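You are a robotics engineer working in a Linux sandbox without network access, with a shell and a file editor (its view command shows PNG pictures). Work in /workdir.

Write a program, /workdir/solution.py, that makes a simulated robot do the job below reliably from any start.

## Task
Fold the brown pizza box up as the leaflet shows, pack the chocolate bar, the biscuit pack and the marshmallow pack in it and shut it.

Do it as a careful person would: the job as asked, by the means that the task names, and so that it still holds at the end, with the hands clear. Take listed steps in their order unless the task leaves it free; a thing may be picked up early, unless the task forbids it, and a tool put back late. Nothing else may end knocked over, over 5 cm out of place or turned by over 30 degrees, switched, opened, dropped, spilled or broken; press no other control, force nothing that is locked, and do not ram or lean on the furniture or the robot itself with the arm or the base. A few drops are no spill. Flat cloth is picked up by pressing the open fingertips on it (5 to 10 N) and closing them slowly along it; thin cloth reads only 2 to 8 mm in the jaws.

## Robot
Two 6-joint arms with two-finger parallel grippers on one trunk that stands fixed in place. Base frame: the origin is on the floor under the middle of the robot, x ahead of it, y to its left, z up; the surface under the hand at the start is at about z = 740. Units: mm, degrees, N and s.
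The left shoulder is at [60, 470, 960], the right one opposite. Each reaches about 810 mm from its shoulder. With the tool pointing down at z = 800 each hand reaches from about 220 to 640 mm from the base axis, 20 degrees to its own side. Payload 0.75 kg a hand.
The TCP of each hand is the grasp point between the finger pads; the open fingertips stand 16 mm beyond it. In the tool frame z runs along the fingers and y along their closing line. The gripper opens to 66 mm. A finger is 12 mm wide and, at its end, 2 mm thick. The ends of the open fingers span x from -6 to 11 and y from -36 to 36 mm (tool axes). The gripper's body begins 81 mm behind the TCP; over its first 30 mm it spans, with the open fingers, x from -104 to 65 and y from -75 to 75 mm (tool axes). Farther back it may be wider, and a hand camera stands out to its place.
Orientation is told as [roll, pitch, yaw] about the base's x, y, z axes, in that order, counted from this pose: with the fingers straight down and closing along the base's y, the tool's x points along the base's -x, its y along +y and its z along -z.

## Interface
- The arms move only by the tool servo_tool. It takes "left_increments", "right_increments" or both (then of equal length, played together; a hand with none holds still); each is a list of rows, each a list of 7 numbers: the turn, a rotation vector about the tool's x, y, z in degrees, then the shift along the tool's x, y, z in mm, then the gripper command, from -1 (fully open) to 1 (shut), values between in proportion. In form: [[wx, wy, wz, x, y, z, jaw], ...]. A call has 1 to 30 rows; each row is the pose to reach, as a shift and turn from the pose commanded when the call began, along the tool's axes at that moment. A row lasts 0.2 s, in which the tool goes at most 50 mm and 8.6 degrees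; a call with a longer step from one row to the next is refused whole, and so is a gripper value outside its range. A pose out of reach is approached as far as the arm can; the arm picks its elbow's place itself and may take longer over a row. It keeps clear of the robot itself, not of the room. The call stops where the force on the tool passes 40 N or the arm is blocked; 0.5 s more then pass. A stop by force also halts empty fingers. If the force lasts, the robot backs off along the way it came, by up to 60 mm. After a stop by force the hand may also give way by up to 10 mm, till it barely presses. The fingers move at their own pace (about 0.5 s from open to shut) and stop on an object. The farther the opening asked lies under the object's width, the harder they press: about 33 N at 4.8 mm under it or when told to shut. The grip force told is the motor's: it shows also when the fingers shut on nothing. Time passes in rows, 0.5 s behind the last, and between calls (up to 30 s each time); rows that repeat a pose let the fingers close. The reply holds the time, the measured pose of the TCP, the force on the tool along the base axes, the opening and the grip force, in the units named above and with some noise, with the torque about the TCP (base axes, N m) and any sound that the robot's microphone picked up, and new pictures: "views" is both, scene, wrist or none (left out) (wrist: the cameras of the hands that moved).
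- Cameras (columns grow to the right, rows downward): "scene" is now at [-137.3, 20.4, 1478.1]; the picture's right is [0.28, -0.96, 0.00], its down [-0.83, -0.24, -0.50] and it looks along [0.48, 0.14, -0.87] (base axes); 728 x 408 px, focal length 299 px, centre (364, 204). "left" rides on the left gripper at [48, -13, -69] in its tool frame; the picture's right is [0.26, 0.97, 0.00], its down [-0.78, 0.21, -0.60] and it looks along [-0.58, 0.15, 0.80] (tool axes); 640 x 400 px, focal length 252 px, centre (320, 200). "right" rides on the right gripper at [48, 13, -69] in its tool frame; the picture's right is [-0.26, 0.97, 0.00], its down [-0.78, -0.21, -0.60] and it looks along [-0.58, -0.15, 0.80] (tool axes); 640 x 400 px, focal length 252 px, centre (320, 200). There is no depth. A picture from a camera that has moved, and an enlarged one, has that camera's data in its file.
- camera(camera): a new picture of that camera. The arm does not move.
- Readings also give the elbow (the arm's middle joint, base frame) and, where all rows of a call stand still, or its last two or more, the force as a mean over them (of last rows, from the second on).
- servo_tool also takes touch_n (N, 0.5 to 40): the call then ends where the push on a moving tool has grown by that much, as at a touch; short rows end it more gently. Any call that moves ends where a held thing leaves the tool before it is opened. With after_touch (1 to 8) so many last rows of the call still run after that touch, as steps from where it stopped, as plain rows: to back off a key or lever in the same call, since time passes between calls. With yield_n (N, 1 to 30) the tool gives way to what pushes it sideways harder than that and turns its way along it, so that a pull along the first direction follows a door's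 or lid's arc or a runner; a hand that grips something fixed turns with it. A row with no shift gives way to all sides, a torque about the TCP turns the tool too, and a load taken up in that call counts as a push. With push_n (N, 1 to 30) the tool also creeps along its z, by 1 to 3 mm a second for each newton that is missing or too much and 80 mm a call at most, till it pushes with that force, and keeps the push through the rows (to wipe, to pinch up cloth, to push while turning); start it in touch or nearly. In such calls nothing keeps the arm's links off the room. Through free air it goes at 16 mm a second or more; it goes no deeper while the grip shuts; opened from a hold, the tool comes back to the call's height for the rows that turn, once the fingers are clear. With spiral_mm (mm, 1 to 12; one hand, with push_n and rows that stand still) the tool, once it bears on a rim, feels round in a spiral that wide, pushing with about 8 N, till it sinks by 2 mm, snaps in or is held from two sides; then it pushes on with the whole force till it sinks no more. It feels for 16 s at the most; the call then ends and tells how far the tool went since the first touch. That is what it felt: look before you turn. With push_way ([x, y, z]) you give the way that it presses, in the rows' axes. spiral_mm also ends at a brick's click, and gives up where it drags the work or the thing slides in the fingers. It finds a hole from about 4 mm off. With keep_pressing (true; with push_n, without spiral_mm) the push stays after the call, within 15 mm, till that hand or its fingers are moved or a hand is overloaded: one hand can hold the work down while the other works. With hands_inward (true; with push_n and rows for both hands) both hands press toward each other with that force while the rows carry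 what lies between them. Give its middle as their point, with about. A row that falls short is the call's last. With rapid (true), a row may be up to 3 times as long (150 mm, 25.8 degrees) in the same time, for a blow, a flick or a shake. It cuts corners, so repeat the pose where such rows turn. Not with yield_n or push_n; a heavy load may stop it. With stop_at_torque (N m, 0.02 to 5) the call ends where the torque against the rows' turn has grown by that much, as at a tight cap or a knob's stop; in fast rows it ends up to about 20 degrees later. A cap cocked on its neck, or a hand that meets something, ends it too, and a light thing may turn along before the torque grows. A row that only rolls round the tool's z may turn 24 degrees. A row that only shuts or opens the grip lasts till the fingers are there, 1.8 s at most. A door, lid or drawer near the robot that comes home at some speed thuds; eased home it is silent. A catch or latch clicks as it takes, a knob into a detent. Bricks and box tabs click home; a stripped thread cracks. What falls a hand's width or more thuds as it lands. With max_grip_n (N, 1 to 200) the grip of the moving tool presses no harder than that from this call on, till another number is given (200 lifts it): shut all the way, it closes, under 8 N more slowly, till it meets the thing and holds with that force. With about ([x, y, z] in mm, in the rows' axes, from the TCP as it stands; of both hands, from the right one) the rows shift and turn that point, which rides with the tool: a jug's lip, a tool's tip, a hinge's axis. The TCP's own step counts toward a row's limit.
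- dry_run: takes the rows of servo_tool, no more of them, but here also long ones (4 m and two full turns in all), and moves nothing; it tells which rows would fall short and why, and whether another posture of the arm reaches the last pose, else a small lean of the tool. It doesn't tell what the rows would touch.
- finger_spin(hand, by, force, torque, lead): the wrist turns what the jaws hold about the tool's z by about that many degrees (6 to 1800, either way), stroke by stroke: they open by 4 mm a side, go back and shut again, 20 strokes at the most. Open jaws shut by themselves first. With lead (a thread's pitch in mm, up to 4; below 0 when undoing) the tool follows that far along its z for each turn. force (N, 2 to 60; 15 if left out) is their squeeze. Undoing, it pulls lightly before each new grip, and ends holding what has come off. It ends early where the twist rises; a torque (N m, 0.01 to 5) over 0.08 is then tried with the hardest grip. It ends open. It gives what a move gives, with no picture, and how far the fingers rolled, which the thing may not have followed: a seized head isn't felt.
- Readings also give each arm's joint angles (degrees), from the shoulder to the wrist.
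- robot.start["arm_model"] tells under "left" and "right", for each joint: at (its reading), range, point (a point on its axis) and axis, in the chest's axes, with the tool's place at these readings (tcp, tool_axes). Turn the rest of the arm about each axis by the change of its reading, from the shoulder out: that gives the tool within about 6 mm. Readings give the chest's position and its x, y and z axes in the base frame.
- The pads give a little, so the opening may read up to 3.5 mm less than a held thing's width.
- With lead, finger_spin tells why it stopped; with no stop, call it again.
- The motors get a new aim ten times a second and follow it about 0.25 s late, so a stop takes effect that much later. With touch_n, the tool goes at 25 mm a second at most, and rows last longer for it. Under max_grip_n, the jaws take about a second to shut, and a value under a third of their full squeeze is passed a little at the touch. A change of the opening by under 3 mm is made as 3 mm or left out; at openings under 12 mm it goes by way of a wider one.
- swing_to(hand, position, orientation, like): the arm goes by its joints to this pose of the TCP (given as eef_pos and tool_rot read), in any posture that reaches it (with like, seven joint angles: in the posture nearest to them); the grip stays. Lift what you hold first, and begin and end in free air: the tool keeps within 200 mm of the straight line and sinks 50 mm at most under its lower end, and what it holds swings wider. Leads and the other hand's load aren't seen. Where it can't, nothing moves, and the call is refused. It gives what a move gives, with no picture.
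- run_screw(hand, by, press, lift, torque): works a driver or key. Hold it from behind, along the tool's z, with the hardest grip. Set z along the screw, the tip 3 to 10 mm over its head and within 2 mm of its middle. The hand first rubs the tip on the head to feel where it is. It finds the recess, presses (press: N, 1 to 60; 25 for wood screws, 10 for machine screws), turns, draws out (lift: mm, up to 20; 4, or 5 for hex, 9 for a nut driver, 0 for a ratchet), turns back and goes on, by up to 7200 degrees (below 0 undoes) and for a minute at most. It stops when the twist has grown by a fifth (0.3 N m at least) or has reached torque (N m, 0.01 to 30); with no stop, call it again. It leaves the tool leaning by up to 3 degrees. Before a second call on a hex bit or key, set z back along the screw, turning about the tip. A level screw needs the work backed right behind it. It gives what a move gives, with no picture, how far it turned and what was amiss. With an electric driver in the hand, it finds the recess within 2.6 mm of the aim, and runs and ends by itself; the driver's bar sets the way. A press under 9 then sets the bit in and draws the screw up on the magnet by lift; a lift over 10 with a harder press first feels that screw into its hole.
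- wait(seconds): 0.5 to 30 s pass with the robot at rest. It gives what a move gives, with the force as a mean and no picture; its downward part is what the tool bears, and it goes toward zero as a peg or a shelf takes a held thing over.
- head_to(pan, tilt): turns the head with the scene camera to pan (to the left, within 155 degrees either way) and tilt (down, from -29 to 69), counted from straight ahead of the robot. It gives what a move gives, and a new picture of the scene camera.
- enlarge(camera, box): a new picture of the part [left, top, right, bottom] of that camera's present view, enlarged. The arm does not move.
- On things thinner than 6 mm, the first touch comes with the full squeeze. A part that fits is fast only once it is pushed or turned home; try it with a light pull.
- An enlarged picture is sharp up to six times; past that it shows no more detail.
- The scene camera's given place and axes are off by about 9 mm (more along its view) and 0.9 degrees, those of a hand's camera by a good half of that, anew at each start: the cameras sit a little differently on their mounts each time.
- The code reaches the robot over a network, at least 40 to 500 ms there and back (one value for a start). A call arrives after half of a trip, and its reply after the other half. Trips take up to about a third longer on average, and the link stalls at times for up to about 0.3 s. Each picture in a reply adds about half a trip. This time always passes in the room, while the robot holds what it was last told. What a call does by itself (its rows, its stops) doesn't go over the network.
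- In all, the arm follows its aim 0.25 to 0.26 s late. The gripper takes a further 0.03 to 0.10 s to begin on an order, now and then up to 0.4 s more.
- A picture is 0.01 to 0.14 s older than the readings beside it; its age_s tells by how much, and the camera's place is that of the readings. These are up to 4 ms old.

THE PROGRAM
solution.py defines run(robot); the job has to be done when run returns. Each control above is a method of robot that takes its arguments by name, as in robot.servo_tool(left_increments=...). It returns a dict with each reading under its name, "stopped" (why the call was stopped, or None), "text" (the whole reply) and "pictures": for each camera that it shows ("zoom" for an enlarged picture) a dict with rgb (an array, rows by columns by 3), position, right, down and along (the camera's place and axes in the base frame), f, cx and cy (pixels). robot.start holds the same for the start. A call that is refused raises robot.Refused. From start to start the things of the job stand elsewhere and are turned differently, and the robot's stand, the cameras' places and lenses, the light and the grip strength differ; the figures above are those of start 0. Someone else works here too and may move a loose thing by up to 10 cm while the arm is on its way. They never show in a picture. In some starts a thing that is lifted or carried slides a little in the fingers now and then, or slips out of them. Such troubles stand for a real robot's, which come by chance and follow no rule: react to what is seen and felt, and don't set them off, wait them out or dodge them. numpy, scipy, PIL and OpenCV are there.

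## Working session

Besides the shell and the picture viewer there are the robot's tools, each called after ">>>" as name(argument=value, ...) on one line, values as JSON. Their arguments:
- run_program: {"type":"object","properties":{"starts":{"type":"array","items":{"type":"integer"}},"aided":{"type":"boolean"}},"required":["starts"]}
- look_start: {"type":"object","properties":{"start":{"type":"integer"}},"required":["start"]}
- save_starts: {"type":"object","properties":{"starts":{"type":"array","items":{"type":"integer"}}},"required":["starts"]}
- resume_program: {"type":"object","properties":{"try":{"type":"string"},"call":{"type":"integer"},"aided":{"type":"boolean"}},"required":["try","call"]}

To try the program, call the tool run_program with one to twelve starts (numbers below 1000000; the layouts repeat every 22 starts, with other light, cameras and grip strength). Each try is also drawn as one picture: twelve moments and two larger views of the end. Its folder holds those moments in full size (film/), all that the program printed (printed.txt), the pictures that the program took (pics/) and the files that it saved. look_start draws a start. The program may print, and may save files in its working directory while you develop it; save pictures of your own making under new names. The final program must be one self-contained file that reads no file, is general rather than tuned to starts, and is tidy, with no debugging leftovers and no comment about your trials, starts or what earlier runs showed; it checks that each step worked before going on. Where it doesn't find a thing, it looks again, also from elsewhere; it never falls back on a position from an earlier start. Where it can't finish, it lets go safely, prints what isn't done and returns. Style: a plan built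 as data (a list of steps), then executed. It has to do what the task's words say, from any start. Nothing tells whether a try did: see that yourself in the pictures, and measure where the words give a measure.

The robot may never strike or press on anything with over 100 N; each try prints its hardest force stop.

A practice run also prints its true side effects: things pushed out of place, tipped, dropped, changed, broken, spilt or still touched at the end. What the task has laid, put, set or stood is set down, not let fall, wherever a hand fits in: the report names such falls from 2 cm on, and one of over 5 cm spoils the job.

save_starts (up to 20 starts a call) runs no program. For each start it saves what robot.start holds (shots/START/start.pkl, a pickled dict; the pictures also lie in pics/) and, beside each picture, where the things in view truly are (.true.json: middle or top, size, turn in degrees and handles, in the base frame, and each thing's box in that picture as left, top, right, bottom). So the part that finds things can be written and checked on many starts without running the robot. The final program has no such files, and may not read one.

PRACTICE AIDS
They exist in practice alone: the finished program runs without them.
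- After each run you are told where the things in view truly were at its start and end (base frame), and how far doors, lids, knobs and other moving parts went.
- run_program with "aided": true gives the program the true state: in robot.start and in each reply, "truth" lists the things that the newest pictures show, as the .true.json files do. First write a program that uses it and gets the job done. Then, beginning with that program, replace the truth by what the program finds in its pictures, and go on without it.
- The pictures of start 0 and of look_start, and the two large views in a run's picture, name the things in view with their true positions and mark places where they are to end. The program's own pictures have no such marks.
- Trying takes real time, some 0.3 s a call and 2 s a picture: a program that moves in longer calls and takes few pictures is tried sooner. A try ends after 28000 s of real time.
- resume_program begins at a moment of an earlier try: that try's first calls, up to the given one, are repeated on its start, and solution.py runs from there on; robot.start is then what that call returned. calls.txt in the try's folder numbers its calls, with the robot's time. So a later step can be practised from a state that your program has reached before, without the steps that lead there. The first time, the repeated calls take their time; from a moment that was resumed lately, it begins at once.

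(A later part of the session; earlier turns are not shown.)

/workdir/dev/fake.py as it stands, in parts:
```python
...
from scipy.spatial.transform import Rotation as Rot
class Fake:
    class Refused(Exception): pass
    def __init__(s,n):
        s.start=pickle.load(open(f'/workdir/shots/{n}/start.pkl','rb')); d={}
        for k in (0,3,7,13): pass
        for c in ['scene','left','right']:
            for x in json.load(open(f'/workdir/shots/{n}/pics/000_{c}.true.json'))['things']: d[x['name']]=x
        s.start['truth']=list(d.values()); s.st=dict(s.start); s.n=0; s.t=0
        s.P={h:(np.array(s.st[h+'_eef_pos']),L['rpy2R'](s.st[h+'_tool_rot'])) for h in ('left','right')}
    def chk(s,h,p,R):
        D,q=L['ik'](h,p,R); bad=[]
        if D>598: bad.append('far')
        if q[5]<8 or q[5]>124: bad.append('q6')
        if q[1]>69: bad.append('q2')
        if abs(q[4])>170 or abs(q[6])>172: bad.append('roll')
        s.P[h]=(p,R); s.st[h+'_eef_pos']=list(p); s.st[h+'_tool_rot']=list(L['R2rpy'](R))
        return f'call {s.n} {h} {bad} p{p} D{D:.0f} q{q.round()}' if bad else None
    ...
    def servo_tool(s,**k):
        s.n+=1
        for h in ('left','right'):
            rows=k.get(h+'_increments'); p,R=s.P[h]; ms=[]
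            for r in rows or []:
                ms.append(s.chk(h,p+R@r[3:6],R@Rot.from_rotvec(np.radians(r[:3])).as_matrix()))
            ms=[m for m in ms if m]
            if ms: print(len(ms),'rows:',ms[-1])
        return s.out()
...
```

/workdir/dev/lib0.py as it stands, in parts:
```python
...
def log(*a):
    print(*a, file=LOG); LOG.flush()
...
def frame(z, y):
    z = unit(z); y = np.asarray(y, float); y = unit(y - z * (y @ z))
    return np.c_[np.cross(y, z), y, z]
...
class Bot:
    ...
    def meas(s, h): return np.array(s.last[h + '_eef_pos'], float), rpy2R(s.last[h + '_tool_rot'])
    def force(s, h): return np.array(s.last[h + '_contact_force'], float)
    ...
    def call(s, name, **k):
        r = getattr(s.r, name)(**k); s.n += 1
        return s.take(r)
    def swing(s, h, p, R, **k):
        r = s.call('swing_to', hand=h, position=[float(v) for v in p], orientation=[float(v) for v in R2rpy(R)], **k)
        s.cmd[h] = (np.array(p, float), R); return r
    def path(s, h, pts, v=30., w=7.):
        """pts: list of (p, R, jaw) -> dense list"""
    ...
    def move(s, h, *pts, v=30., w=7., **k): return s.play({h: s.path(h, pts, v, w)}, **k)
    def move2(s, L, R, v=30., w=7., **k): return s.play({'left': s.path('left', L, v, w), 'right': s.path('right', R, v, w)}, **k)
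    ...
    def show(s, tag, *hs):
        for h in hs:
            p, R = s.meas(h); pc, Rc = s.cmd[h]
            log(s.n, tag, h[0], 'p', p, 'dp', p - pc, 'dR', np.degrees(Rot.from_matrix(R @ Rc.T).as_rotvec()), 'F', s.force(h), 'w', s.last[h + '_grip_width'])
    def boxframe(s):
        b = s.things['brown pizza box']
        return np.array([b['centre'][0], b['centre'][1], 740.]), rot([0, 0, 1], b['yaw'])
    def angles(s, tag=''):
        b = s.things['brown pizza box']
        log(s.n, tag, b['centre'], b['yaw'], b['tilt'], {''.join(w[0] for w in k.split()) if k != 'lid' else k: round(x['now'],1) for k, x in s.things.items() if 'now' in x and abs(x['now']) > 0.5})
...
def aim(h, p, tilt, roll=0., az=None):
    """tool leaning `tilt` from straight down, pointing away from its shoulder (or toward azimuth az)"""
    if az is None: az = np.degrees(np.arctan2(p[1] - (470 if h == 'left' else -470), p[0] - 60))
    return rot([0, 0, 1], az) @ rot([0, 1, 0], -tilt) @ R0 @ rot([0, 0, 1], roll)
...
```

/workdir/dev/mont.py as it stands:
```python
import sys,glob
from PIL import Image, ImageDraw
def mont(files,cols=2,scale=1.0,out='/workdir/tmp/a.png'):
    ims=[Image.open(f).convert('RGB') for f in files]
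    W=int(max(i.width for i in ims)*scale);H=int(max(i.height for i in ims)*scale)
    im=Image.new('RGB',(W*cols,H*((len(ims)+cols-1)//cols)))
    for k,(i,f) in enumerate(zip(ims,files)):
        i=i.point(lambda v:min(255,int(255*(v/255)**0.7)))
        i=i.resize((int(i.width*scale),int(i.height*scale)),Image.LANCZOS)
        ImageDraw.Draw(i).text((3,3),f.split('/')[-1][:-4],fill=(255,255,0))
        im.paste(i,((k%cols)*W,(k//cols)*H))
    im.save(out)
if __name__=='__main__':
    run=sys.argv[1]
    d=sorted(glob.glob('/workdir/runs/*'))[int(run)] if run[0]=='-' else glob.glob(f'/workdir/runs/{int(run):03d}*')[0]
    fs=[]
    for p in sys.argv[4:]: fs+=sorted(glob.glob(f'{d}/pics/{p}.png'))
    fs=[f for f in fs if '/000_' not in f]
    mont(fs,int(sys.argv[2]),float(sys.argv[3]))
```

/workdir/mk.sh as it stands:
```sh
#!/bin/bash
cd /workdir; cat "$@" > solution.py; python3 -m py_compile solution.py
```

>>> run_program(starts=[3], aided=true)

```text
start 3: the program ran to its end; ended at 188 s after 48 calls; force stops 2, the hardest at 49 N; side effects: treat box is still touched; picture: runs/015_start3/film.png
truly, at the start (base frame, mm): brown pizza box middle [472.0, -42.0, 741.0], turned -180.0 degrees; chocolate bar middle [362.0, 315.0, 748.0], turned -61.0 degrees; brown pizza box inside top [472.0, -44.0, 743.0], turned -180.0 degrees; biscuit pack middle [511.0, 312.0, 751.0], turned -92.0 degrees; marshmallow pack middle [621.0, 256.0, 751.0], turned 51.0 degrees; brown pizza box right side middle [355.0, -43.0, 741.0], turned to 0.0 degrees (shut 90.0, open 0.0); brown pizza box right back ear middle [356.0, -165.0, 741.0], turned to 0.0 degrees (shut 90.0, open 0.0); brown pizza box back wall middle [473.0, -165.0, 741.0],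 turned to -0.0 degrees (shut 90.0, open 0.0); brown pizza box right front ear middle [354.0, 79.0, 741.0], turned to -0.0 degrees (shut 90.0, open 0.0); brown pizza box right lid wing middle [367.0, -286.0, 741.0], turned to 0.0 degrees (shut 90.0, open 0.0); brown pizza box front wall middle [471.0, 80.0, 741.0], turned to -0.0 degrees (shut 90.0, open 0.0); brown pizza box inner wall middle [471.0, 137.0, 741.0], turned to 0.0 degrees (shut 90.0, open 0.0); brown pizza box wall top middle [471.0, 109.0, 741.0], turned to -0.0 degrees (shut 90.0, open 0.0); brown pizza box lid middle [474.0, -282.0, 741.0], turned to -0.0 degrees (shut 90.0, open 0.0); brown pizza box left side middle [589.0, -41.0, 741.0], turned to 0.0 degrees (shut 90.0, open 0.0); brown pizza box left back ear middle [590.0, -163.0, 741.0], turned to 0.0 degrees (shut 90.0, open 0.0)
truly, at the end (base frame, mm): brown pizza box middle [490.0, -48.0, 742.0], turned -179.0 degrees; chocolate bar middle [362.0, 315.0, 748.0], turned -61.0 degrees; brown pizza box inside top [490.0, -50.0, 743.0], turned -179.0 degrees; biscuit pack middle [511.0, 312.0, 751.0], turned -92.0 degrees; marshmallow pack middle [621.0, 256.0, 751.0], turned 51.0 degrees; brown pizza box right side middle [373.0, -50.0, 741.0], turned to -0.0 degrees (shut 90.0, open 0.0); brown pizza box left side middle [607.0, -45.0, 742.0], turned to 0.1 degrees (shut 90.0, open 0.0); brown pizza box front wall middle [487.0, 74.0, 742.0], turned to 0.0 degrees (shut 90.0, open 0.0); brown pizza box wall top middle [486.0, 103.0, 742.0], turned to -0.0 degrees (shut 90.0, open 0.0); brown pizza box left front ear middle [604.0, 77.0, 742.0], turned to 0.0 degrees (shut 90.0, open 0.0); brown pizza box right back ear middle [376.0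, -172.0, 746.0], turned to 9.2 degrees (shut 90.0, open 0.0); brown pizza box right front ear middle [370.0, 72.0, 742.0], turned to 0.1 degrees (shut 90.0, open 0.0); brown pizza box back wall middle [493.0, -170.0, 741.0], turned to -0.0 degrees (shut 90.0, open 0.0); brown pizza box inner wall middle [486.0, 132.0, 742.0], turned to -0.0 degrees (shut 90.0, open 0.0); brown pizza box left back ear middle [610.0, -167.0, 742.0], turned to 0.0 degrees (shut 90.0, open 0.0); box leaflet middle [728.0, -134.0, 873.0], turned -89.0 degrees
truly, parts that move: brown pizza box right side turns from 90 (shut) to 0 (open) degrees: 0 at the start, 0 to 0 on the way, -0 at the end; brown pizza box right back ear turns from 90 (shut) to 0 (open) degrees: 0 at the start, 0 to 25.4 on the way, 9.2 at the end; brown pizza box back wall turns from 90 (shut) to 0 (open) degrees: -0 at the start, -0 to -0 on the way, -0 at the end; brown pizza box right front ear turns from 90 (shut) to 0 (open) degrees: -0 at the start, -0 to 0.1 on the way, 0.1 at the end; brown pizza box right lid wing turns from 90 (shut) to 0 (open) degrees: 0 at the start, 0 to 0 on the way, 0 at the end; brown pizza box front wall turns from 90 (shut) to 0 (open) degrees: -0 at the start, -0 to -0 on the way, 0 at the end; brown pizza box inner wall turns from 90 (shut) to 0 (open) degrees: 0 at the start, 0 to 0 on the way, -0 at the end; brown pizza box wall top turns from 90 (shut) to 0 (open) degrees: -0 at the start, -0 to -0 on the way, -0 at the end
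```

```bash
cd /workdir; d=$(ls -d runs/* | tail -1); cut -c1-140 $d/log.txt; python3 dev/mont.py -1 6 0.4 '*right'
```

```text
5 touch l p [360.7 -14.3 764.6] dp [  7.  -11.3  26.5] dR [-2.8 -1.4 -0.1] F [-2.   3.9 23.3] w 0.0
in tip [111.  146.3  -0.4] dp [-7.  24.3  2.2] F [14.8 23.5 20.3]
9       [480.0, -48.0, 742.0] -178.0 0 {}
10 tip [110.9 141.4   3.3] dp [ -7.1  18.8 -11.9] F [-1.   7.8 -4.2]
10       [480.0, -42.0, 742.0] -178.0 0 {'rbe': 3.5}
20 tip [111.  140.9   8.4] dp [ -7.   19.7 -11.9] F [-2.1  8.2 -4. ]
11       [480.0, -42.0, 742.0] -178.0 0 {'rbe': 8.7}
30 tip [110.8 139.7  12.9] dp [ -7.2  20.7 -12.1] F [-0.2  9.6 -3.2]
12       [480.0, -42.0, 742.0] -178.0 0 {'rbe': 13.3}
45 tip [110.6 137.4  19.3] dp [ -7.4  23.2 -11.9] F [ 1.1 11.2 -0.6]
13       [480.0, -42.0, 742.0] -178.0 0 {'rbe': 20.1}
60 tip [109.1 131.5  24.4] dp [ -8.9  23.5 -11.6] F [ 1.3 12.8  0.9]
14       [481.0, -38.0, 742.0] -178.0 0 {'rbe': 25.4}
15   rel [481.0, -37.0, 742.0] -178.0 0 {'rbe': 9.2}
20 dragged [488.0, -47.0, 741.0] -178.0 0 {'rbe': 9.2}
   STOP 25 stopped in row 15 (right hand): the force on the tool passed its limit at 49 N (the readings are from after th
under tip [166.    7.    3.8] dp [-4. -3.  0.] F [ 0.2 -0.7  0.6]
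25       [489.0, -48.0, 741.0] -179.0 0 {'rbe': 9.2}
   STOP 26 stopped in row 11 (right hand): the force on the tool passed its limit at 40 N (the readings are from after th
(132, -10) tip [156.7   1.3   3.9] dp [-1.6 -8.7  4.3] F [ 0.2 -1.   0.5]
26       [489.0, -48.0, 741.0] -179.0 0 {'rbe': 9.2}
(128, 0) tip [129.1   3.6   7.7] dp [ 1.1 -6.4  7.7] F [2.5 3.2 2.7]
27       [490.0, -48.0, 742.0] -179.0 0 {'rbe': 9.2}
(124, 10) tip [127.9   4.6   7.6] dp [ 3.9 -5.4 -2.4] F [-0.6  2.2 -1.6]
28       [490.0, -48.0, 742.0] -179.0 0 {'rbe': 9.2}
(115, 18) tip [120.5   6.2  10.9] dp [ 5.5 -3.8 -7.1] F [ 0.5  0.2 -4.2]
29       [490.0, -48.0, 742.0] -179.0 0 {'rbe': 9.2}
30   rel [490.0, -48.0, 742.0] -179.0 0 {'rbe': 9.2}
(100, 25) tip [104.2   5.5  21.1] dp [ 4.2 -4.5 -3.9] F [ 0.   0.1 -2. ]
32       [490.0, -48.0, 742.0] -179.0 0 {'rbe': 9.2}
33   rel [490.0, -48.0, 742.0] -179.0 0 {'rbe': 9.2}
(85, 30) tip [89.7  4.5 29.3] dp [ 4.7 -5.5 -0.7] F [ 1.3  1.7 -1.8]
35       [490.0, -48.0, 742.0] -179.0 0 {'rbe': 9.2}
36   rel [490.0, -48.0, 742.0] -179.0 0 {'rbe': 9.2}
(70, 32) tip [73.1  1.4 39.8] dp [ 3.1 -8.6  7.8] F [3.6 4.7 1. ]
38       [490.0, -48.0, 742.0] -179.0 0 {'rbe': 9.2}
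39   rel [490.0, -48.0, 742.0] -179.0 0 {'rbe': 9.2}
(50, 32) tip [52.9  1.6 40. ] dp [ 2.9 -8.4  8. ] F [2.8 4.8 1.3]
41       [490.0, -48.0, 742.0] -179.0 0 {'rbe': 9.2}
42   rel [490.0, -48.0, 742.0] -179.0 0 {'rbe': 9.2}
46 30s [490.0, -48.0, 742.0] -179.0 0 {'rbe': 9.2}
48 30s [490.0, -48.0, 742.0] -179.0 0 {'rbe': 9.2}
```

View /workdir/tmp/a.png

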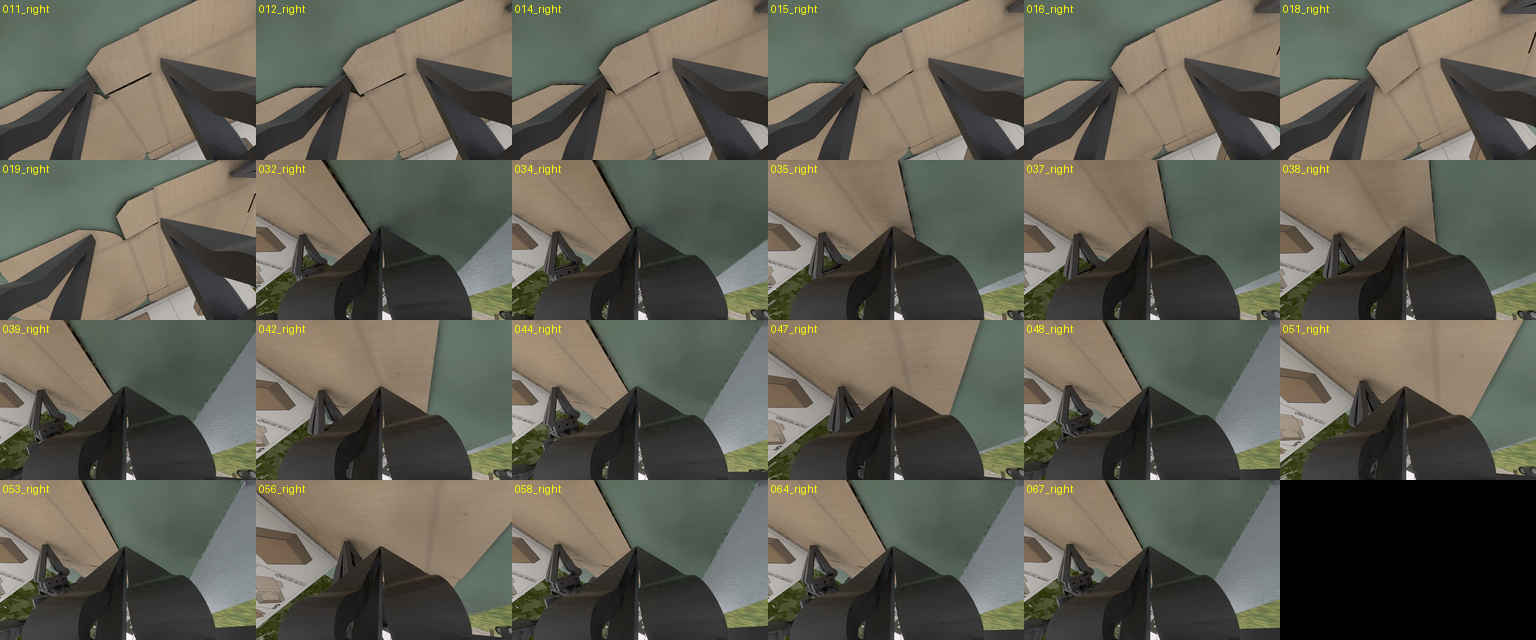

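```bash
cd /workdir
cat > dev/e10.py <<'E'
def main(b):
    c,B=b.boxframe()
    W=lambda *P: c+B@np.array(P,float)
    def tcp(P,R,y=0): return W(*P)-R@[2.5,y,16]
    def mv(*a,**k): return b.move2([(None,)],a,**k)
    def st(tag,R,y):
        log(tag,'tip',B.T@(b.meas('right')[0]+R@[2.5,y,16]-c),'dp',B.T@(b.meas('right')[0]-b.cmd['right'][0]),'F',B.T@b.force('right'),'Fl',B.T@b.force('left')); b.angles('     ')
    pic=b.call('head_to',pan=0,tilt=55)['pictures']['scene']
    RL=aim('left',W(0,0,0),40,az=-60)
    b.move('right',([330,-300,1000],))
    b.swing('left',tcp((-30,-15,80),RL),RL)
    b.move('left',(tcp((-30,-15,30),RL),None,1))
    b.move('left',(tcp((-10,-25,-24),RL),),v=8); b.show('touch','left')
    c,B=(b.call('camera',camera='scene'),b.boxframe())[1]
    t=np.radians(10); D=B@[-1,0,0]; up=np.array([0,0,1.])
    R=frame(D*np.sin(t)-up*np.cos(t),-D*np.cos(t)-up*np.sin(t))
    for push in (45,65):
        mv((tcp((155,0,50),R,33),R,-1))
        mv((tcp((155,0,-8),R,33),),v=8)
        p0=b.cmd['right'][0].copy(); p0[2]=b.meas('right')[0][2]-2
        mv((p0,),(p0+D*25,),(p0+D*push+up*4,),v=4,views='wrist'); st('in',R,33)
        for z in (14,20,26,32,38,44):
            mv((p0+D*push+up*z,),v=1,views='wrist'); st(z,R,33)
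            if z>14 and b.things['right side']['now']<2: break
        mv((p0+D*10+up*z,),v=4,views='wrist'); st('rel',R,33)
        if b.things['right side']['now']>3: break
E
./mk.sh dev/lib0.py dev/e10.py; python3 dev/fake.py 3
```

```text
start 3 calls 18
```

>>> run_program(starts=[3], aided=true)

```text
start 3: the program ran to its end; ended at 48 s after 19 calls; force stops 0; side effects: treat box is still touched; picture: runs/016_start3/film.png
truly, at the start (base frame, mm): brown pizza box middle [472.0, -42.0, 741.0], turned -180.0 degrees; chocolate bar middle [362.0, 315.0, 748.0], turned -61.0 degrees; brown pizza box inside top [472.0, -44.0, 743.0], turned -180.0 degrees; biscuit pack middle [511.0, 312.0, 751.0], turned -92.0 degrees; marshmallow pack middle [621.0, 256.0, 751.0], turned 51.0 degrees; brown pizza box right side middle [355.0, -43.0, 741.0], turned to 0.0 degrees (shut 90.0, open 0.0); brown pizza box right back ear middle [356.0, -165.0, 741.0], turned to 0.0 degrees (shut 90.0, open 0.0); brown pizza box back wall middle [473.0, -165.0, 741.0], turned to -0.0 degrees (shut 90.0, open 0.0); brown pizza box right front ear middle [354.0, 79.0, 741.0], turned to -0.0 degrees (shut 90.0, open 0.0); brown pizza box right lid wing middle [367.0, -286.0, 741.0], turned to 0.0 degrees (shut 90.0, open 0.0); brown pizza box front wall middle [471.0, 80.0, 741.0], turned to -0.0 degrees (shut 90.0, open 0.0); brown pizza box inner wall middle [471.0, 137.0, 741.0], turned to 0.0 degrees (shut 90.0, open 0.0); brown pizza box wall top middle [471.0, 109.0, 741.0], turned to -0.0 degrees (shut 90.0, open 0.0); brown pizza box lid middle [474.0, -282.0, 741.0], turned to -0.0 degrees (shut 90.0, open 0.0); brown pizza box left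 side middle [589.0, -41.0, 741.0], turned to 0.0 degrees (shut 90.0, open 0.0); brown pizza box left back ear middle [590.0, -163.0, 741.0], turned to 0.0 degrees (shut 90.0, open 0.0)
truly, at the end (base frame, mm): brown pizza box middle [489.0, -33.0, 741.0], turned -180.0 degrees; chocolate bar middle [362.0, 315.0, 748.0], turned -61.0 degrees; brown pizza box inside top [489.0, -35.0, 743.0], turned -180.0 degrees; biscuit pack middle [511.0, 312.0, 751.0], turned -92.0 degrees; marshmallow pack middle [621.0, 256.0, 751.0], turned 51.0 degrees; brown pizza box right side middle [372.0, -34.0, 742.0], turned to 0.8 degrees (shut 90.0, open 0.0); brown pizza box front wall middle [488.0, 89.0, 742.0], turned to 0.0 degrees (shut 90.0, open 0.0); brown pizza box left side middle [606.0, -32.0, 742.0], turned to 0.3 degrees (shut 90.0, open 0.0); brown pizza box right back ear middle [373.0, -155.0, 742.0], turned to 0.0 degrees (shut 90.0, open 0.0); brown pizza box wall top middle [488.0, 118.0, 742.0], turned to -0.0 degrees (shut 90.0, open 0.0); brown pizza box left front ear middle [605.0, 90.0, 742.0], turned to 0.0 degrees (shut 90.0, open 0.0); brown pizza box right front ear middle [371.0, 89.0, 742.0], turned to 0.0 degrees (shut 90.0, open 0.0); brown pizza box back wall middle [490.0, -155.0, 741.0], turned to 0.0 degrees (shut 90.0, open 0.0); brown pizza box inner wall middle [488.0, 147.0, 742.0], turned to -0.0 degrees (shut 90.0, open 0.0); brown pizza box left back ear middle [607.0, -154.0, 742.0], turned to 0.0 degrees (shut 90.0, open 0.0); brown pizza box right lid wing middle [383.0, -276.0, 742.0], turned to 0.0 degrees (shut 90.0, open 0.0)
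truly, parts that move: brown pizza box right side turns from 90 (shut) to 0 (open) degrees: 0 at the start, 0 to 2.8 on the way, 0.8 at the end; brown pizza box right back ear turns from 90 (shut) to 0 (open) degrees: 0 at the start, 0 to 0 on the way, 0 at the end; brown pizza box back wall turns from 90 (shut) to 0 (open) degrees: -0 at the start, -0 to -0 on the way, 0 at the end; brown pizza box right front ear turns from 90 (shut) to 0 (open) degrees: -0 at the start, -0 to -0 on the way, 0 at the end; brown pizza box right lid wing turns from 90 (shut) to 0 (open) degrees: 0 at the start, 0 to 0 on the way, 0 at the end; brown pizza box front wall turns from 90 (shut) to 0 (open) degrees: -0 at the start, -0 to -0 on the way, 0 at the end; brown pizza box inner wall turns from 90 (shut) to 0 (open) degrees: 0 at the start, 0 to 0 on the way, -0 at the end; brown pizza box wall top turns from 90 (shut) to 0 (open) degrees: -0 at the start, -0 to -0 on the way, -0 at the end
```

```bash
cd /workdir; d=$(ls -d runs/* | tail -1); cut -c1-140 $d/log.txt; python3 dev/mont.py -1 5 0.4 '*right'
```

```text
5 touch l p [493.  -16.8 761.2] dp [15.2 -7.  31.3] dR [-2.4 -2.5  0.7] F [-3.4  6.6 25.7] w 0.0
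in tip [137.9 -10.8  -0.1] dp [ 27.9 -10.8  -2.4] F [19.3 16.5  4.6] Fl [-4.1 -4.9 21.2]
9       [489.0, -33.0, 741.0] -180.0 0 {}
14 tip [137.5  -8.5   1.4] dp [ 27.5  -8.5 -10.9] F [12.1  8.5 -0.9] Fl [-4.  -4.7 22.9]
10       [489.0, -33.0, 741.0] -180.0 0 {}
20 tip [137.   -7.3   1.9] dp [ 27.   -7.3 -16.4] F [10.7  5.7 -4.2] Fl [-3.2 -4.9 22.9]
11       [489.0, -33.0, 741.0] -180.0 0 {}
rel tip [144.5   1.9   8.7] dp [-0.5  1.9 -9.6] F [-4.1 -6.6 -3.3] Fl [ 0.3 -7.1 23.1]
12       [489.0, -33.0, 741.0] -180.0 0 {}
in tip [126.5  -6.3  -0.4] dp [36.5 -6.3 -3. ] F [13.  12.4  4.6] Fl [-0.3 -5.6 22.4]
15       [489.0, -33.0, 741.0] -180.0 0 {}
14 tip [126.7  -6.    1. ] dp [ 36.7  -6.  -11.6] F [ 7.9  4.7 -3.7] Fl [-0.1 -5.3 23.9]
16       [489.0, -33.0, 741.0] -180.0 0 {'rs': 1.6}
20 tip [126.6  -5.7   1.9] dp [ 36.6  -5.7 -16.7] F [ 5.3 -0.2 -4.5] Fl [-0.1 -4.7 23.4]
17       [489.0, -33.0, 741.0] -180.0 0 {'rs': 2.8}
26 tip [119.   -0.9   7.6] dp [ 29.   -0.9 -17. ] F [-0.4 -1.4 -3.2] Fl [ 0.8 -5.9 24. ]
18       [489.0, -33.0, 741.0] -180.0 0 {'rs': 0.8}
rel tip [162.5   1.2  14.3] dp [ 17.5   1.2 -10.3] F [-4.8 -7.1 -3.3] Fl [-0.1 -6.1 24.1]
19       [489.0, -33.0, 741.0] -180.0 0 {'rs': 0.8}
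```

View /workdir/tmp/a.png

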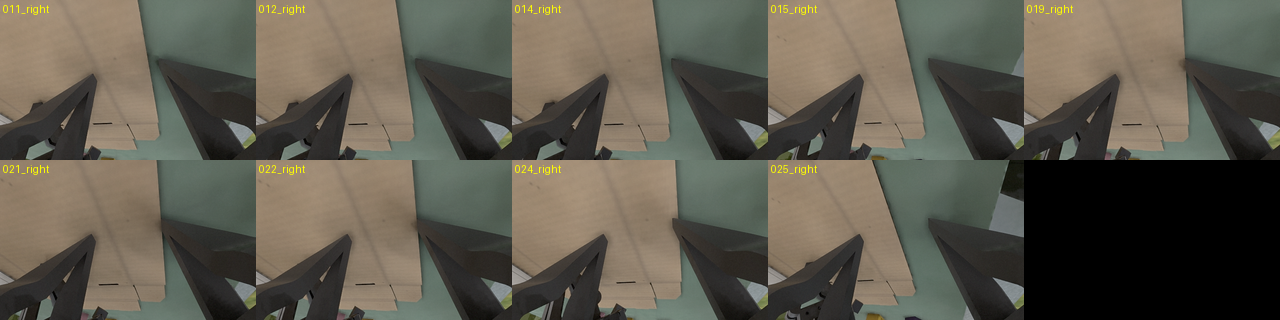

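```bash
cd /workdir
cat > dev/body.py <<'E'
import numpy as np
from scipy.spatial import cKDTree
def _box(lo,hi,s=12):
    g=[np.linspace(a,b,max(2,int((b-a)/s)+1)) for a,b in zip(lo,hi)]
    P=np.stack(np.meshgrid(*g),-1).reshape(-1,3)
    return P[((P==lo)|(P==hi)).any(1)]
def body(h,w):
    sg=-1 if h=='left' else 1
    P=[_box([-32,-75,-115],[28,75,-81]),_box([-30,-28,-225],[32,28,-115]),_box([-108,-24,-150],[-60,24,-98]),_box([-62,-12,-150],[-30,12,-125]),_box([30,sg*13-10,-90],[66,sg*13+10,-62])]
    F=[]
    for s in (-1,1):
        for d in np.arange(0,98,6.):
            t=min(2+d*.36,25); x0=-4-min(d*.33,22); x1=8+min(d*.42,27)
            for x in np.linspace(x0,x1,2+int(d/20)):
                for y in (0,t): F.append([x,s*(w/2+y),16-d])
    return np.vstack(P),np.array(F)
def cloud(h,p,R,w):
    a,f=body(h,w); return a@R.T+p, f@R.T+p
def clearance(A,Bc):
    return cKDTree(np.vstack(A)).query(np.vstack(Bc))[0].min()
E
python3 - <<'E'
s=open('dev/fake.py').read()
s=s.replace("class Fake:","sys.path.insert(0,'/workdir/dev'); import body\nclass Fake:")
s=s.replace("s.n=0; s.t=0","s.n=0; s.t=0; s.w={'left':66,'right':66}")
s=s.replace("        s.P[h]=(p,R); s.st","""        o='left' if h=='right' else 'right'
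        A=body.cloud(h,p,R,s.w[h]); d=body.clearance(A,body.cloud(o,*s.P[o],s.w[o]))
        if d<20: bad.append(f'hands {d:.0f}')
        if A[0][:,2].min()<755: bad.append(f'table {A[0][:,2].min():.0f}')
        Q=np.vstack(A)
        if ((Q[:,0]<180)&(Q[:,2]<900)).any(): bad.append('plate')
        s.P[h]=(p,R); s.st""")
s=s.replace("                ms.append(s.chk(","                s.w[h]=33*(1-r[6]); ms.append(s.chk(")
s=s.replace("if ms: print(len(ms),'rows:',ms[-1])","if ms: print(len(ms),'rows:',ms[-1])")
open('dev/fake.py','w').write(s)
E
python3 dev/fake.py 3 | tail -4
sed -i "s/RL=aim('left',W(0,0,0),40,az=-60)/RL=aim('left',W(0,0,0),52,az=-90)/; s/tcp((-30,-15,80)/tcp((-30,-25,80)/; s/tcp((-30,-15,30)/tcp((-30,-25,30)/; s/tcp((-10,-25,-24)/tcp((-30,-30,-26)/; s/(155,0,/(155,-10,/g; s/for push in (45,65)/for push in (50,62)/" dev/e10.py; ./mk.sh dev/lib0.py dev/e10.py; echo; python3 dev/fake.py 3
```

```text
6 rows: call 17 right ['hands 2'] p[411.7 -39.5 771.5] D535 q[ 54.  50.   0.  67. -10.  57. -32.]
14 rows: call 18 left ['hands 2', 'table 735'] p[477.8  -9.8 729.9] D517 q[ 46.  56.   0.  74.  41.  14. -51.]
14 rows: call 18 right ['hands 5'] p[356.7 -39.5 771.5] D504 q[ 59.  45.   0.  79. -11.  52. -25.]
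start 3 calls 18

7 rows: call 5 left ['table 712'] p[502.   -0.9 725.8] D553 q[  35.   67.    0.   59.   70.   43. -105.]
13 rows: call 7 left ['table 712'] p[502.   -0.9 725.8] D553 q[  35.   67.    0.   59.   70.   43. -105.]
8 rows: call 8 left ['table 712'] p[502.   -0.9 725.8] D553 q[  35.   67.    0.   59.   70.   43. -105.]
15 rows: call 9 left ['table 712'] p[502.   -0.9 725.8] D553 q[  35.   67.    0.   59.   70.   43. -105.]
10 rows: call 10 left ['table 712'] p[502.   -0.9 725.8] D553 q[  35.   67.    0.   59.   70.   43. -105.]
6 rows: call 11 left ['table 712'] p[502.   -0.9 725.8] D553 q[  35.   67.    0.   59.   70.   43. -105.]
10 rows: call 12 left ['table 712'] p[502.   -0.9 725.8] D553 q[  35.   67.    0.   59.   70.   43. -105.]
2 rows: call 13 left ['table 712'] p[502.   -0.9 725.8] D553 q[  35.   67.    0.   59.   70.   43. -105.]
8 rows: call 14 left ['table 712'] p[502.   -0.9 725.8] D553 q[  35.   67.    0.   59.   70.   43. -105.]
18 rows: call 15 left ['table 712'] p[502.   -0.9 725.8] D553 q[  35.   67.    0.   59.   70.   43. -105.]
2 rows: call 15 right ['hands 16'] p[408.7 -29.5 755.5] D541 q[ 55.  53.   0.  65. -10.  57. -31.]
10 rows: call 16 left ['hands 16', 'table 712'] p[502.   -0.9 725.8] D553 q[  35.   67.    0.   59.   70.   43. -105.]
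10 rows: call 16 right ['hands 15'] p[408.7 -29.5 765.5] D541 q[ 55.  52.   0.  65. -10.  58. -31.]
6 rows: call 17 left ['hands 15', 'table 712'] p[502.   -0.9 725.8] D553 q[  35.   67.    0.   59.   70.   43. -105.]
6 rows: call 17 right ['hands 14'] p[408.7 -29.5 771.5] D541 q[ 55.  51.   0.  65. -10.  58. -31.]
13 rows: call 18 left ['hands 14', 'table 712'] p[502.   -0.9 725.8] D553 q[  35.   67.    0.   59.   70.   43. -105.]
1 rows: call 18 right ['hands 17'] p[404.7 -29.5 771.5] D539 q[ 55.  51.   0.  66. -10.  58. -30.]
start 3 calls 18
```

```bash
cd /workdir && cat dev/lib0.py && cat dev/e10.py
```

```text
import numpy as np, pickle, json
from scipy.spatial.transform import Rotation as Rot, Slerp
np.set_printoptions(precision=1, suppress=True, linewidth=200)
R0 = np.diag([-1., 1., -1.])
LOG = open('log.txt', 'w')
def log(*a):
    print(*a, file=LOG); LOG.flush()
def rpy2R(rpy): return Rot.from_euler('xyz', rpy, degrees=True).as_matrix() @ R0
def R2rpy(R): return Rot.from_matrix(R @ R0).as_euler('xyz', degrees=True)
def unit(v):
    v = np.asarray(v, float); return v / np.linalg.norm(v)
def frame(z, y):
    z = unit(z); y = np.asarray(y, float); y = unit(y - z * (y @ z))
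    return np.c_[np.cross(y, z), y, z]
def rot(axis, deg): return Rot.from_rotvec(unit(axis) * np.radians(deg)).as_matrix()

class Bot:
    def __init__(s, robot):
        s.r = robot; s.last = robot.start; s.n = 0; s.things = {}
        s.cmd = {h: s.meas(h) for h in ('left', 'right')}
        s.jaw = {h: 1 - 2 * s.last[h + '_grip_width'] / 66 for h in ('left', 'right')}
        s.take(robot.start)
    def meas(s, h): return np.array(s.last[h + '_eef_pos'], float), rpy2R(s.last[h + '_tool_rot'])
    def force(s, h): return np.array(s.last[h + '_contact_force'], float)
    def take(s, r):
        if 'left_eef_pos' in r: s.last = r
        t = r.get('truth')
        if t:
            for x in (t['things'] if isinstance(t, dict) else t): s.things[x['name'].replace('brown pizza box ', '')] = x
        return r
    def call(s, name, **k):
        r = getattr(s.r, name)(**k); s.n += 1
        return s.take(r)
    def swing(s, h, p, R, **k):
        r = s.call('swing_to', hand=h, position=[float(v) for v in p], orientation=[float(v) for v in R2rpy(R)], **k)
        s.cmd[h] = (np.array(p, float), R); return r
    def path(s, h, pts, v=30., w=7.):
        """pts: list of (p, R, jaw) -> dense list"""
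        out = []; p0, Ra = s.cmd[h]; j0 = s.jaw[h]
        for q in pts:
            p, R, j = (tuple(q) + (None, None))[:3]
            p = p0 if p is None else np.array(p, float); R = Ra if R is None else R; j = j0 if j is None else j
            rv = Rot.from_matrix(R @ Ra.T).as_rotvec()
            n = max(1, int(np.ceil(max(np.linalg.norm(p - p0) / v, np.degrees(np.linalg.norm(rv)) / w) - 1e-6)))
            for i in range(1, n + 1):
                out.append((p0 + (p - p0) * i / n, Rot.from_rotvec(rv * i / n).as_matrix() @ Ra, j))
            p0, Ra, j0 = p, R, j
        return out
    def play(s, paths, views=None, **k):
        n = max(len(p) for p in paths.values())
        paths = {h: p + [p[-1]] * (n - len(p)) for h, p in paths.items()}
        for a in range(0, n, 30):
            kw = dict(k)
            if views and a + 30 >= n: kw['views'] = views
            for h, P in paths.items():
                p0, Ra = s.cmd[h]
                kw[h + '_increments'] = [[float(x) for x in np.r_[np.degrees(Rot.from_matrix(Ra.T @ R).as_rotvec()), Ra.T @ (p - p0), j]] for p, R, j in P[a:a + 30]]
            r = s.call('servo_tool', **kw)
            for h, P in paths.items():
                p, R, j = P[a:a + 30][-1]; s.jaw[h] = j
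                if r['stopped']:
                    Q = [s.cmd[h] + (j,)] + P[a:a + 30]; m = s.meas(h)[0]; best = None
                    for (pa, Ra, _), (pb, Rb, _) in zip(Q, Q[1:]):
                        d = pb - pa; t = np.clip((m - pa) @ d / max(d @ d, 1e-9), 0, 1); e = np.linalg.norm(pa + t * d - m)
                        if best is None or e < best[0]: best = (e, pa + t * d, Rb)
                    p, R = best[1:]
                s.cmd[h] = (p, R)
            if r['stopped']:
                log('   STOP', s.n, r['stopped'][:110]); break
        return r
    def move(s, h, *pts, v=30., w=7., **k): return s.play({h: s.path(h, pts, v, w)}, **k)
    def move2(s, L, R, v=30., w=7., **k): return s.play({'left': s.path('left', L, v, w), 'right': s.path('right', R, v, w)}, **k)
    def press(s, h, n=15, rows=5):
        R = s.cmd[h][1]
        r = s.move(h, *[(None,)] * rows, push_n=n, push_way=[float(v) for v in R.T @ [0, 0, -1]], keep_pressing=True)
        return r
    def show(s, tag, *hs):
        for h in hs:
            p, R = s.meas(h); pc, Rc = s.cmd[h]
            log(s.n, tag, h[0], 'p', p, 'dp', p - pc, 'dR', np.degrees(Rot.from_matrix(R @ Rc.T).as_rotvec()), 'F', s.force(h), 'w', s.last[h + '_grip_width'])
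    def boxframe(s):
        b = s.things['brown pizza box']
        return np.array([b['centre'][0], b['centre'][1], 740.]), rot([0, 0, 1], b['yaw'])
    def angles(s, tag=''):
        b = s.things['brown pizza box']
        log(s.n, tag, b['centre'], b['yaw'], b['tilt'], {''.join(w[0] for w in k.split()) if k != 'lid' else k: round(x['now'],1) for k, x in s.things.items() if 'now' in x and abs(x['now']) > 0.5})
def project(p, P):
    d = np.asarray(P, float) - p['position']; z = d @ np.array(p['along'])
    return np.stack([p['cx'] + p['f'] * (d @ np.array(p['right'])) / z, p['cy'] + p['f'] * (d @ np.array(p['down'])) / z], -1)
def zoom_at(b, cam, pic, P, half):
    u, v = project(pic, P); H, W = pic['rgb'].shape[:2]; hv = half * H / W
    u = np.clip(u, half, W - half); v = np.clip(v, hv, H - hv)
    return b.call('enlarge', camera=cam, box=[int(u - half), int(v - hv), int(u + half), int(v + hv)])
def ik(h, p, R):
    """wrist distance from shoulder and joint angles (elbow up, q6>0)"""
    sg = 1 if h == 'left' else -1
    W = np.array(p, float) - 199.8 * R[:, 2] - [60, sg * 470, 960]
    D = np.linalg.norm(W); az = np.arctan2(W[1], W[0]); el = np.arctan2(W[2], np.hypot(W[0], W[1]))
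    a, b_ = 305.9, 300.
    A = np.arccos(np.clip((a * a + D * D - b_ * b_) / (2 * a * D), -1, 1)); C = np.arccos(np.clip((a * a + b_ * b_ - D * D) / (2 * a * b_), -1, 1))
    up = el + A; fore = up - (np.pi - C)
    q2 = np.arctan2(300, 59.5) - up; q4 = -fore - q2 + np.pi / 2
    F = rot([0, 0, 1], np.degrees(az)) @ rot([0, 1, 0], -np.degrees(fore))
    Q = F.T @ R @ np.array([[0, 0, -1], [0, 1, 0], [1, 0, 0.]])
    e = Rot.from_matrix(Q).as_euler('XYX', degrees=True)
    return D, np.array([-sg * np.degrees(az), np.degrees(q2), 0, np.degrees(q4), sg * -e[0], e[1], sg * -e[2]])
def aim(h, p, tilt, roll=0., az=None):
    """tool leaning `tilt` from straight down, pointing away from its shoulder (or toward azimuth az)"""
    if az is None: az = np.degrees(np.arctan2(p[1] - (470 if h == 'left' else -470), p[0] - 60))
    return rot([0, 0, 1], az) @ rot([0, 1, 0], -tilt) @ R0 @ rot([0, 0, 1], roll)
def run(robot):
    import traceback
    try: main(Bot(robot))
    except Exception:
        log(traceback.format_exc()); print('EXC', traceback.format_exc()[-300:])
def main(b):
    c,B=b.boxframe()
    W=lambda *P: c+B@np.array(P,float)
    def tcp(P,R,y=0): return W(*P)-R@[2.5,y,16]
    def mv(*a,**k): return b.move2([(None,)],a,**k)
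    def st(tag,R,y):
        log(tag,'tip',B.T@(b.meas('right')[0]+R@[2.5,y,16]-c),'dp',B.T@(b.meas('right')[0]-b.cmd['right'][0]),'F',B.T@b.force('right'),'Fl',B.T@b.force('left')); b.angles('     ')
    pic=b.call('head_to',pan=0,tilt=55)['pictures']['scene']
    RL=aim('left',W(0,0,0),52,az=-90)
    b.move('right',([330,-300,1000],))
    b.swing('left',tcp((-30,-25,80),RL),RL)
    b.move('left',(tcp((-30,-25,30),RL),None,1))
    b.move('left',(tcp((-30,-30,-26),RL),),v=8); b.show('touch','left')
    c,B=(b.call('camera',camera='scene'),b.boxframe())[1]
    t=np.radians(10); D=B@[-1,0,0]; up=np.array([0,0,1.])
    R=frame(D*np.sin(t)-up*np.cos(t),-D*np.cos(t)-up*np.sin(t))
    for push in (50,62):
        mv((tcp((155,-10,50),R,33),R,-1))
        mv((tcp((155,-10,-8),R,33),),v=8)
        p0=b.cmd['right'][0].copy(); p0[2]=b.meas('right')[0][2]-2
        mv((p0,),(p0+D*25,),(p0+D*push+up*4,),v=4,views='wrist'); st('in',R,33)
        for z in (14,20,26,32,38,44):
            mv((p0+D*push+up*z,),v=1,views='wrist'); st(z,R,33)
            if z>14 and b.things['right side']['now']<2: break
        mv((p0+D*10+up*z,),v=4,views='wrist'); st('rel',R,33)
        if b.things['right side']['now']>3: break
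```

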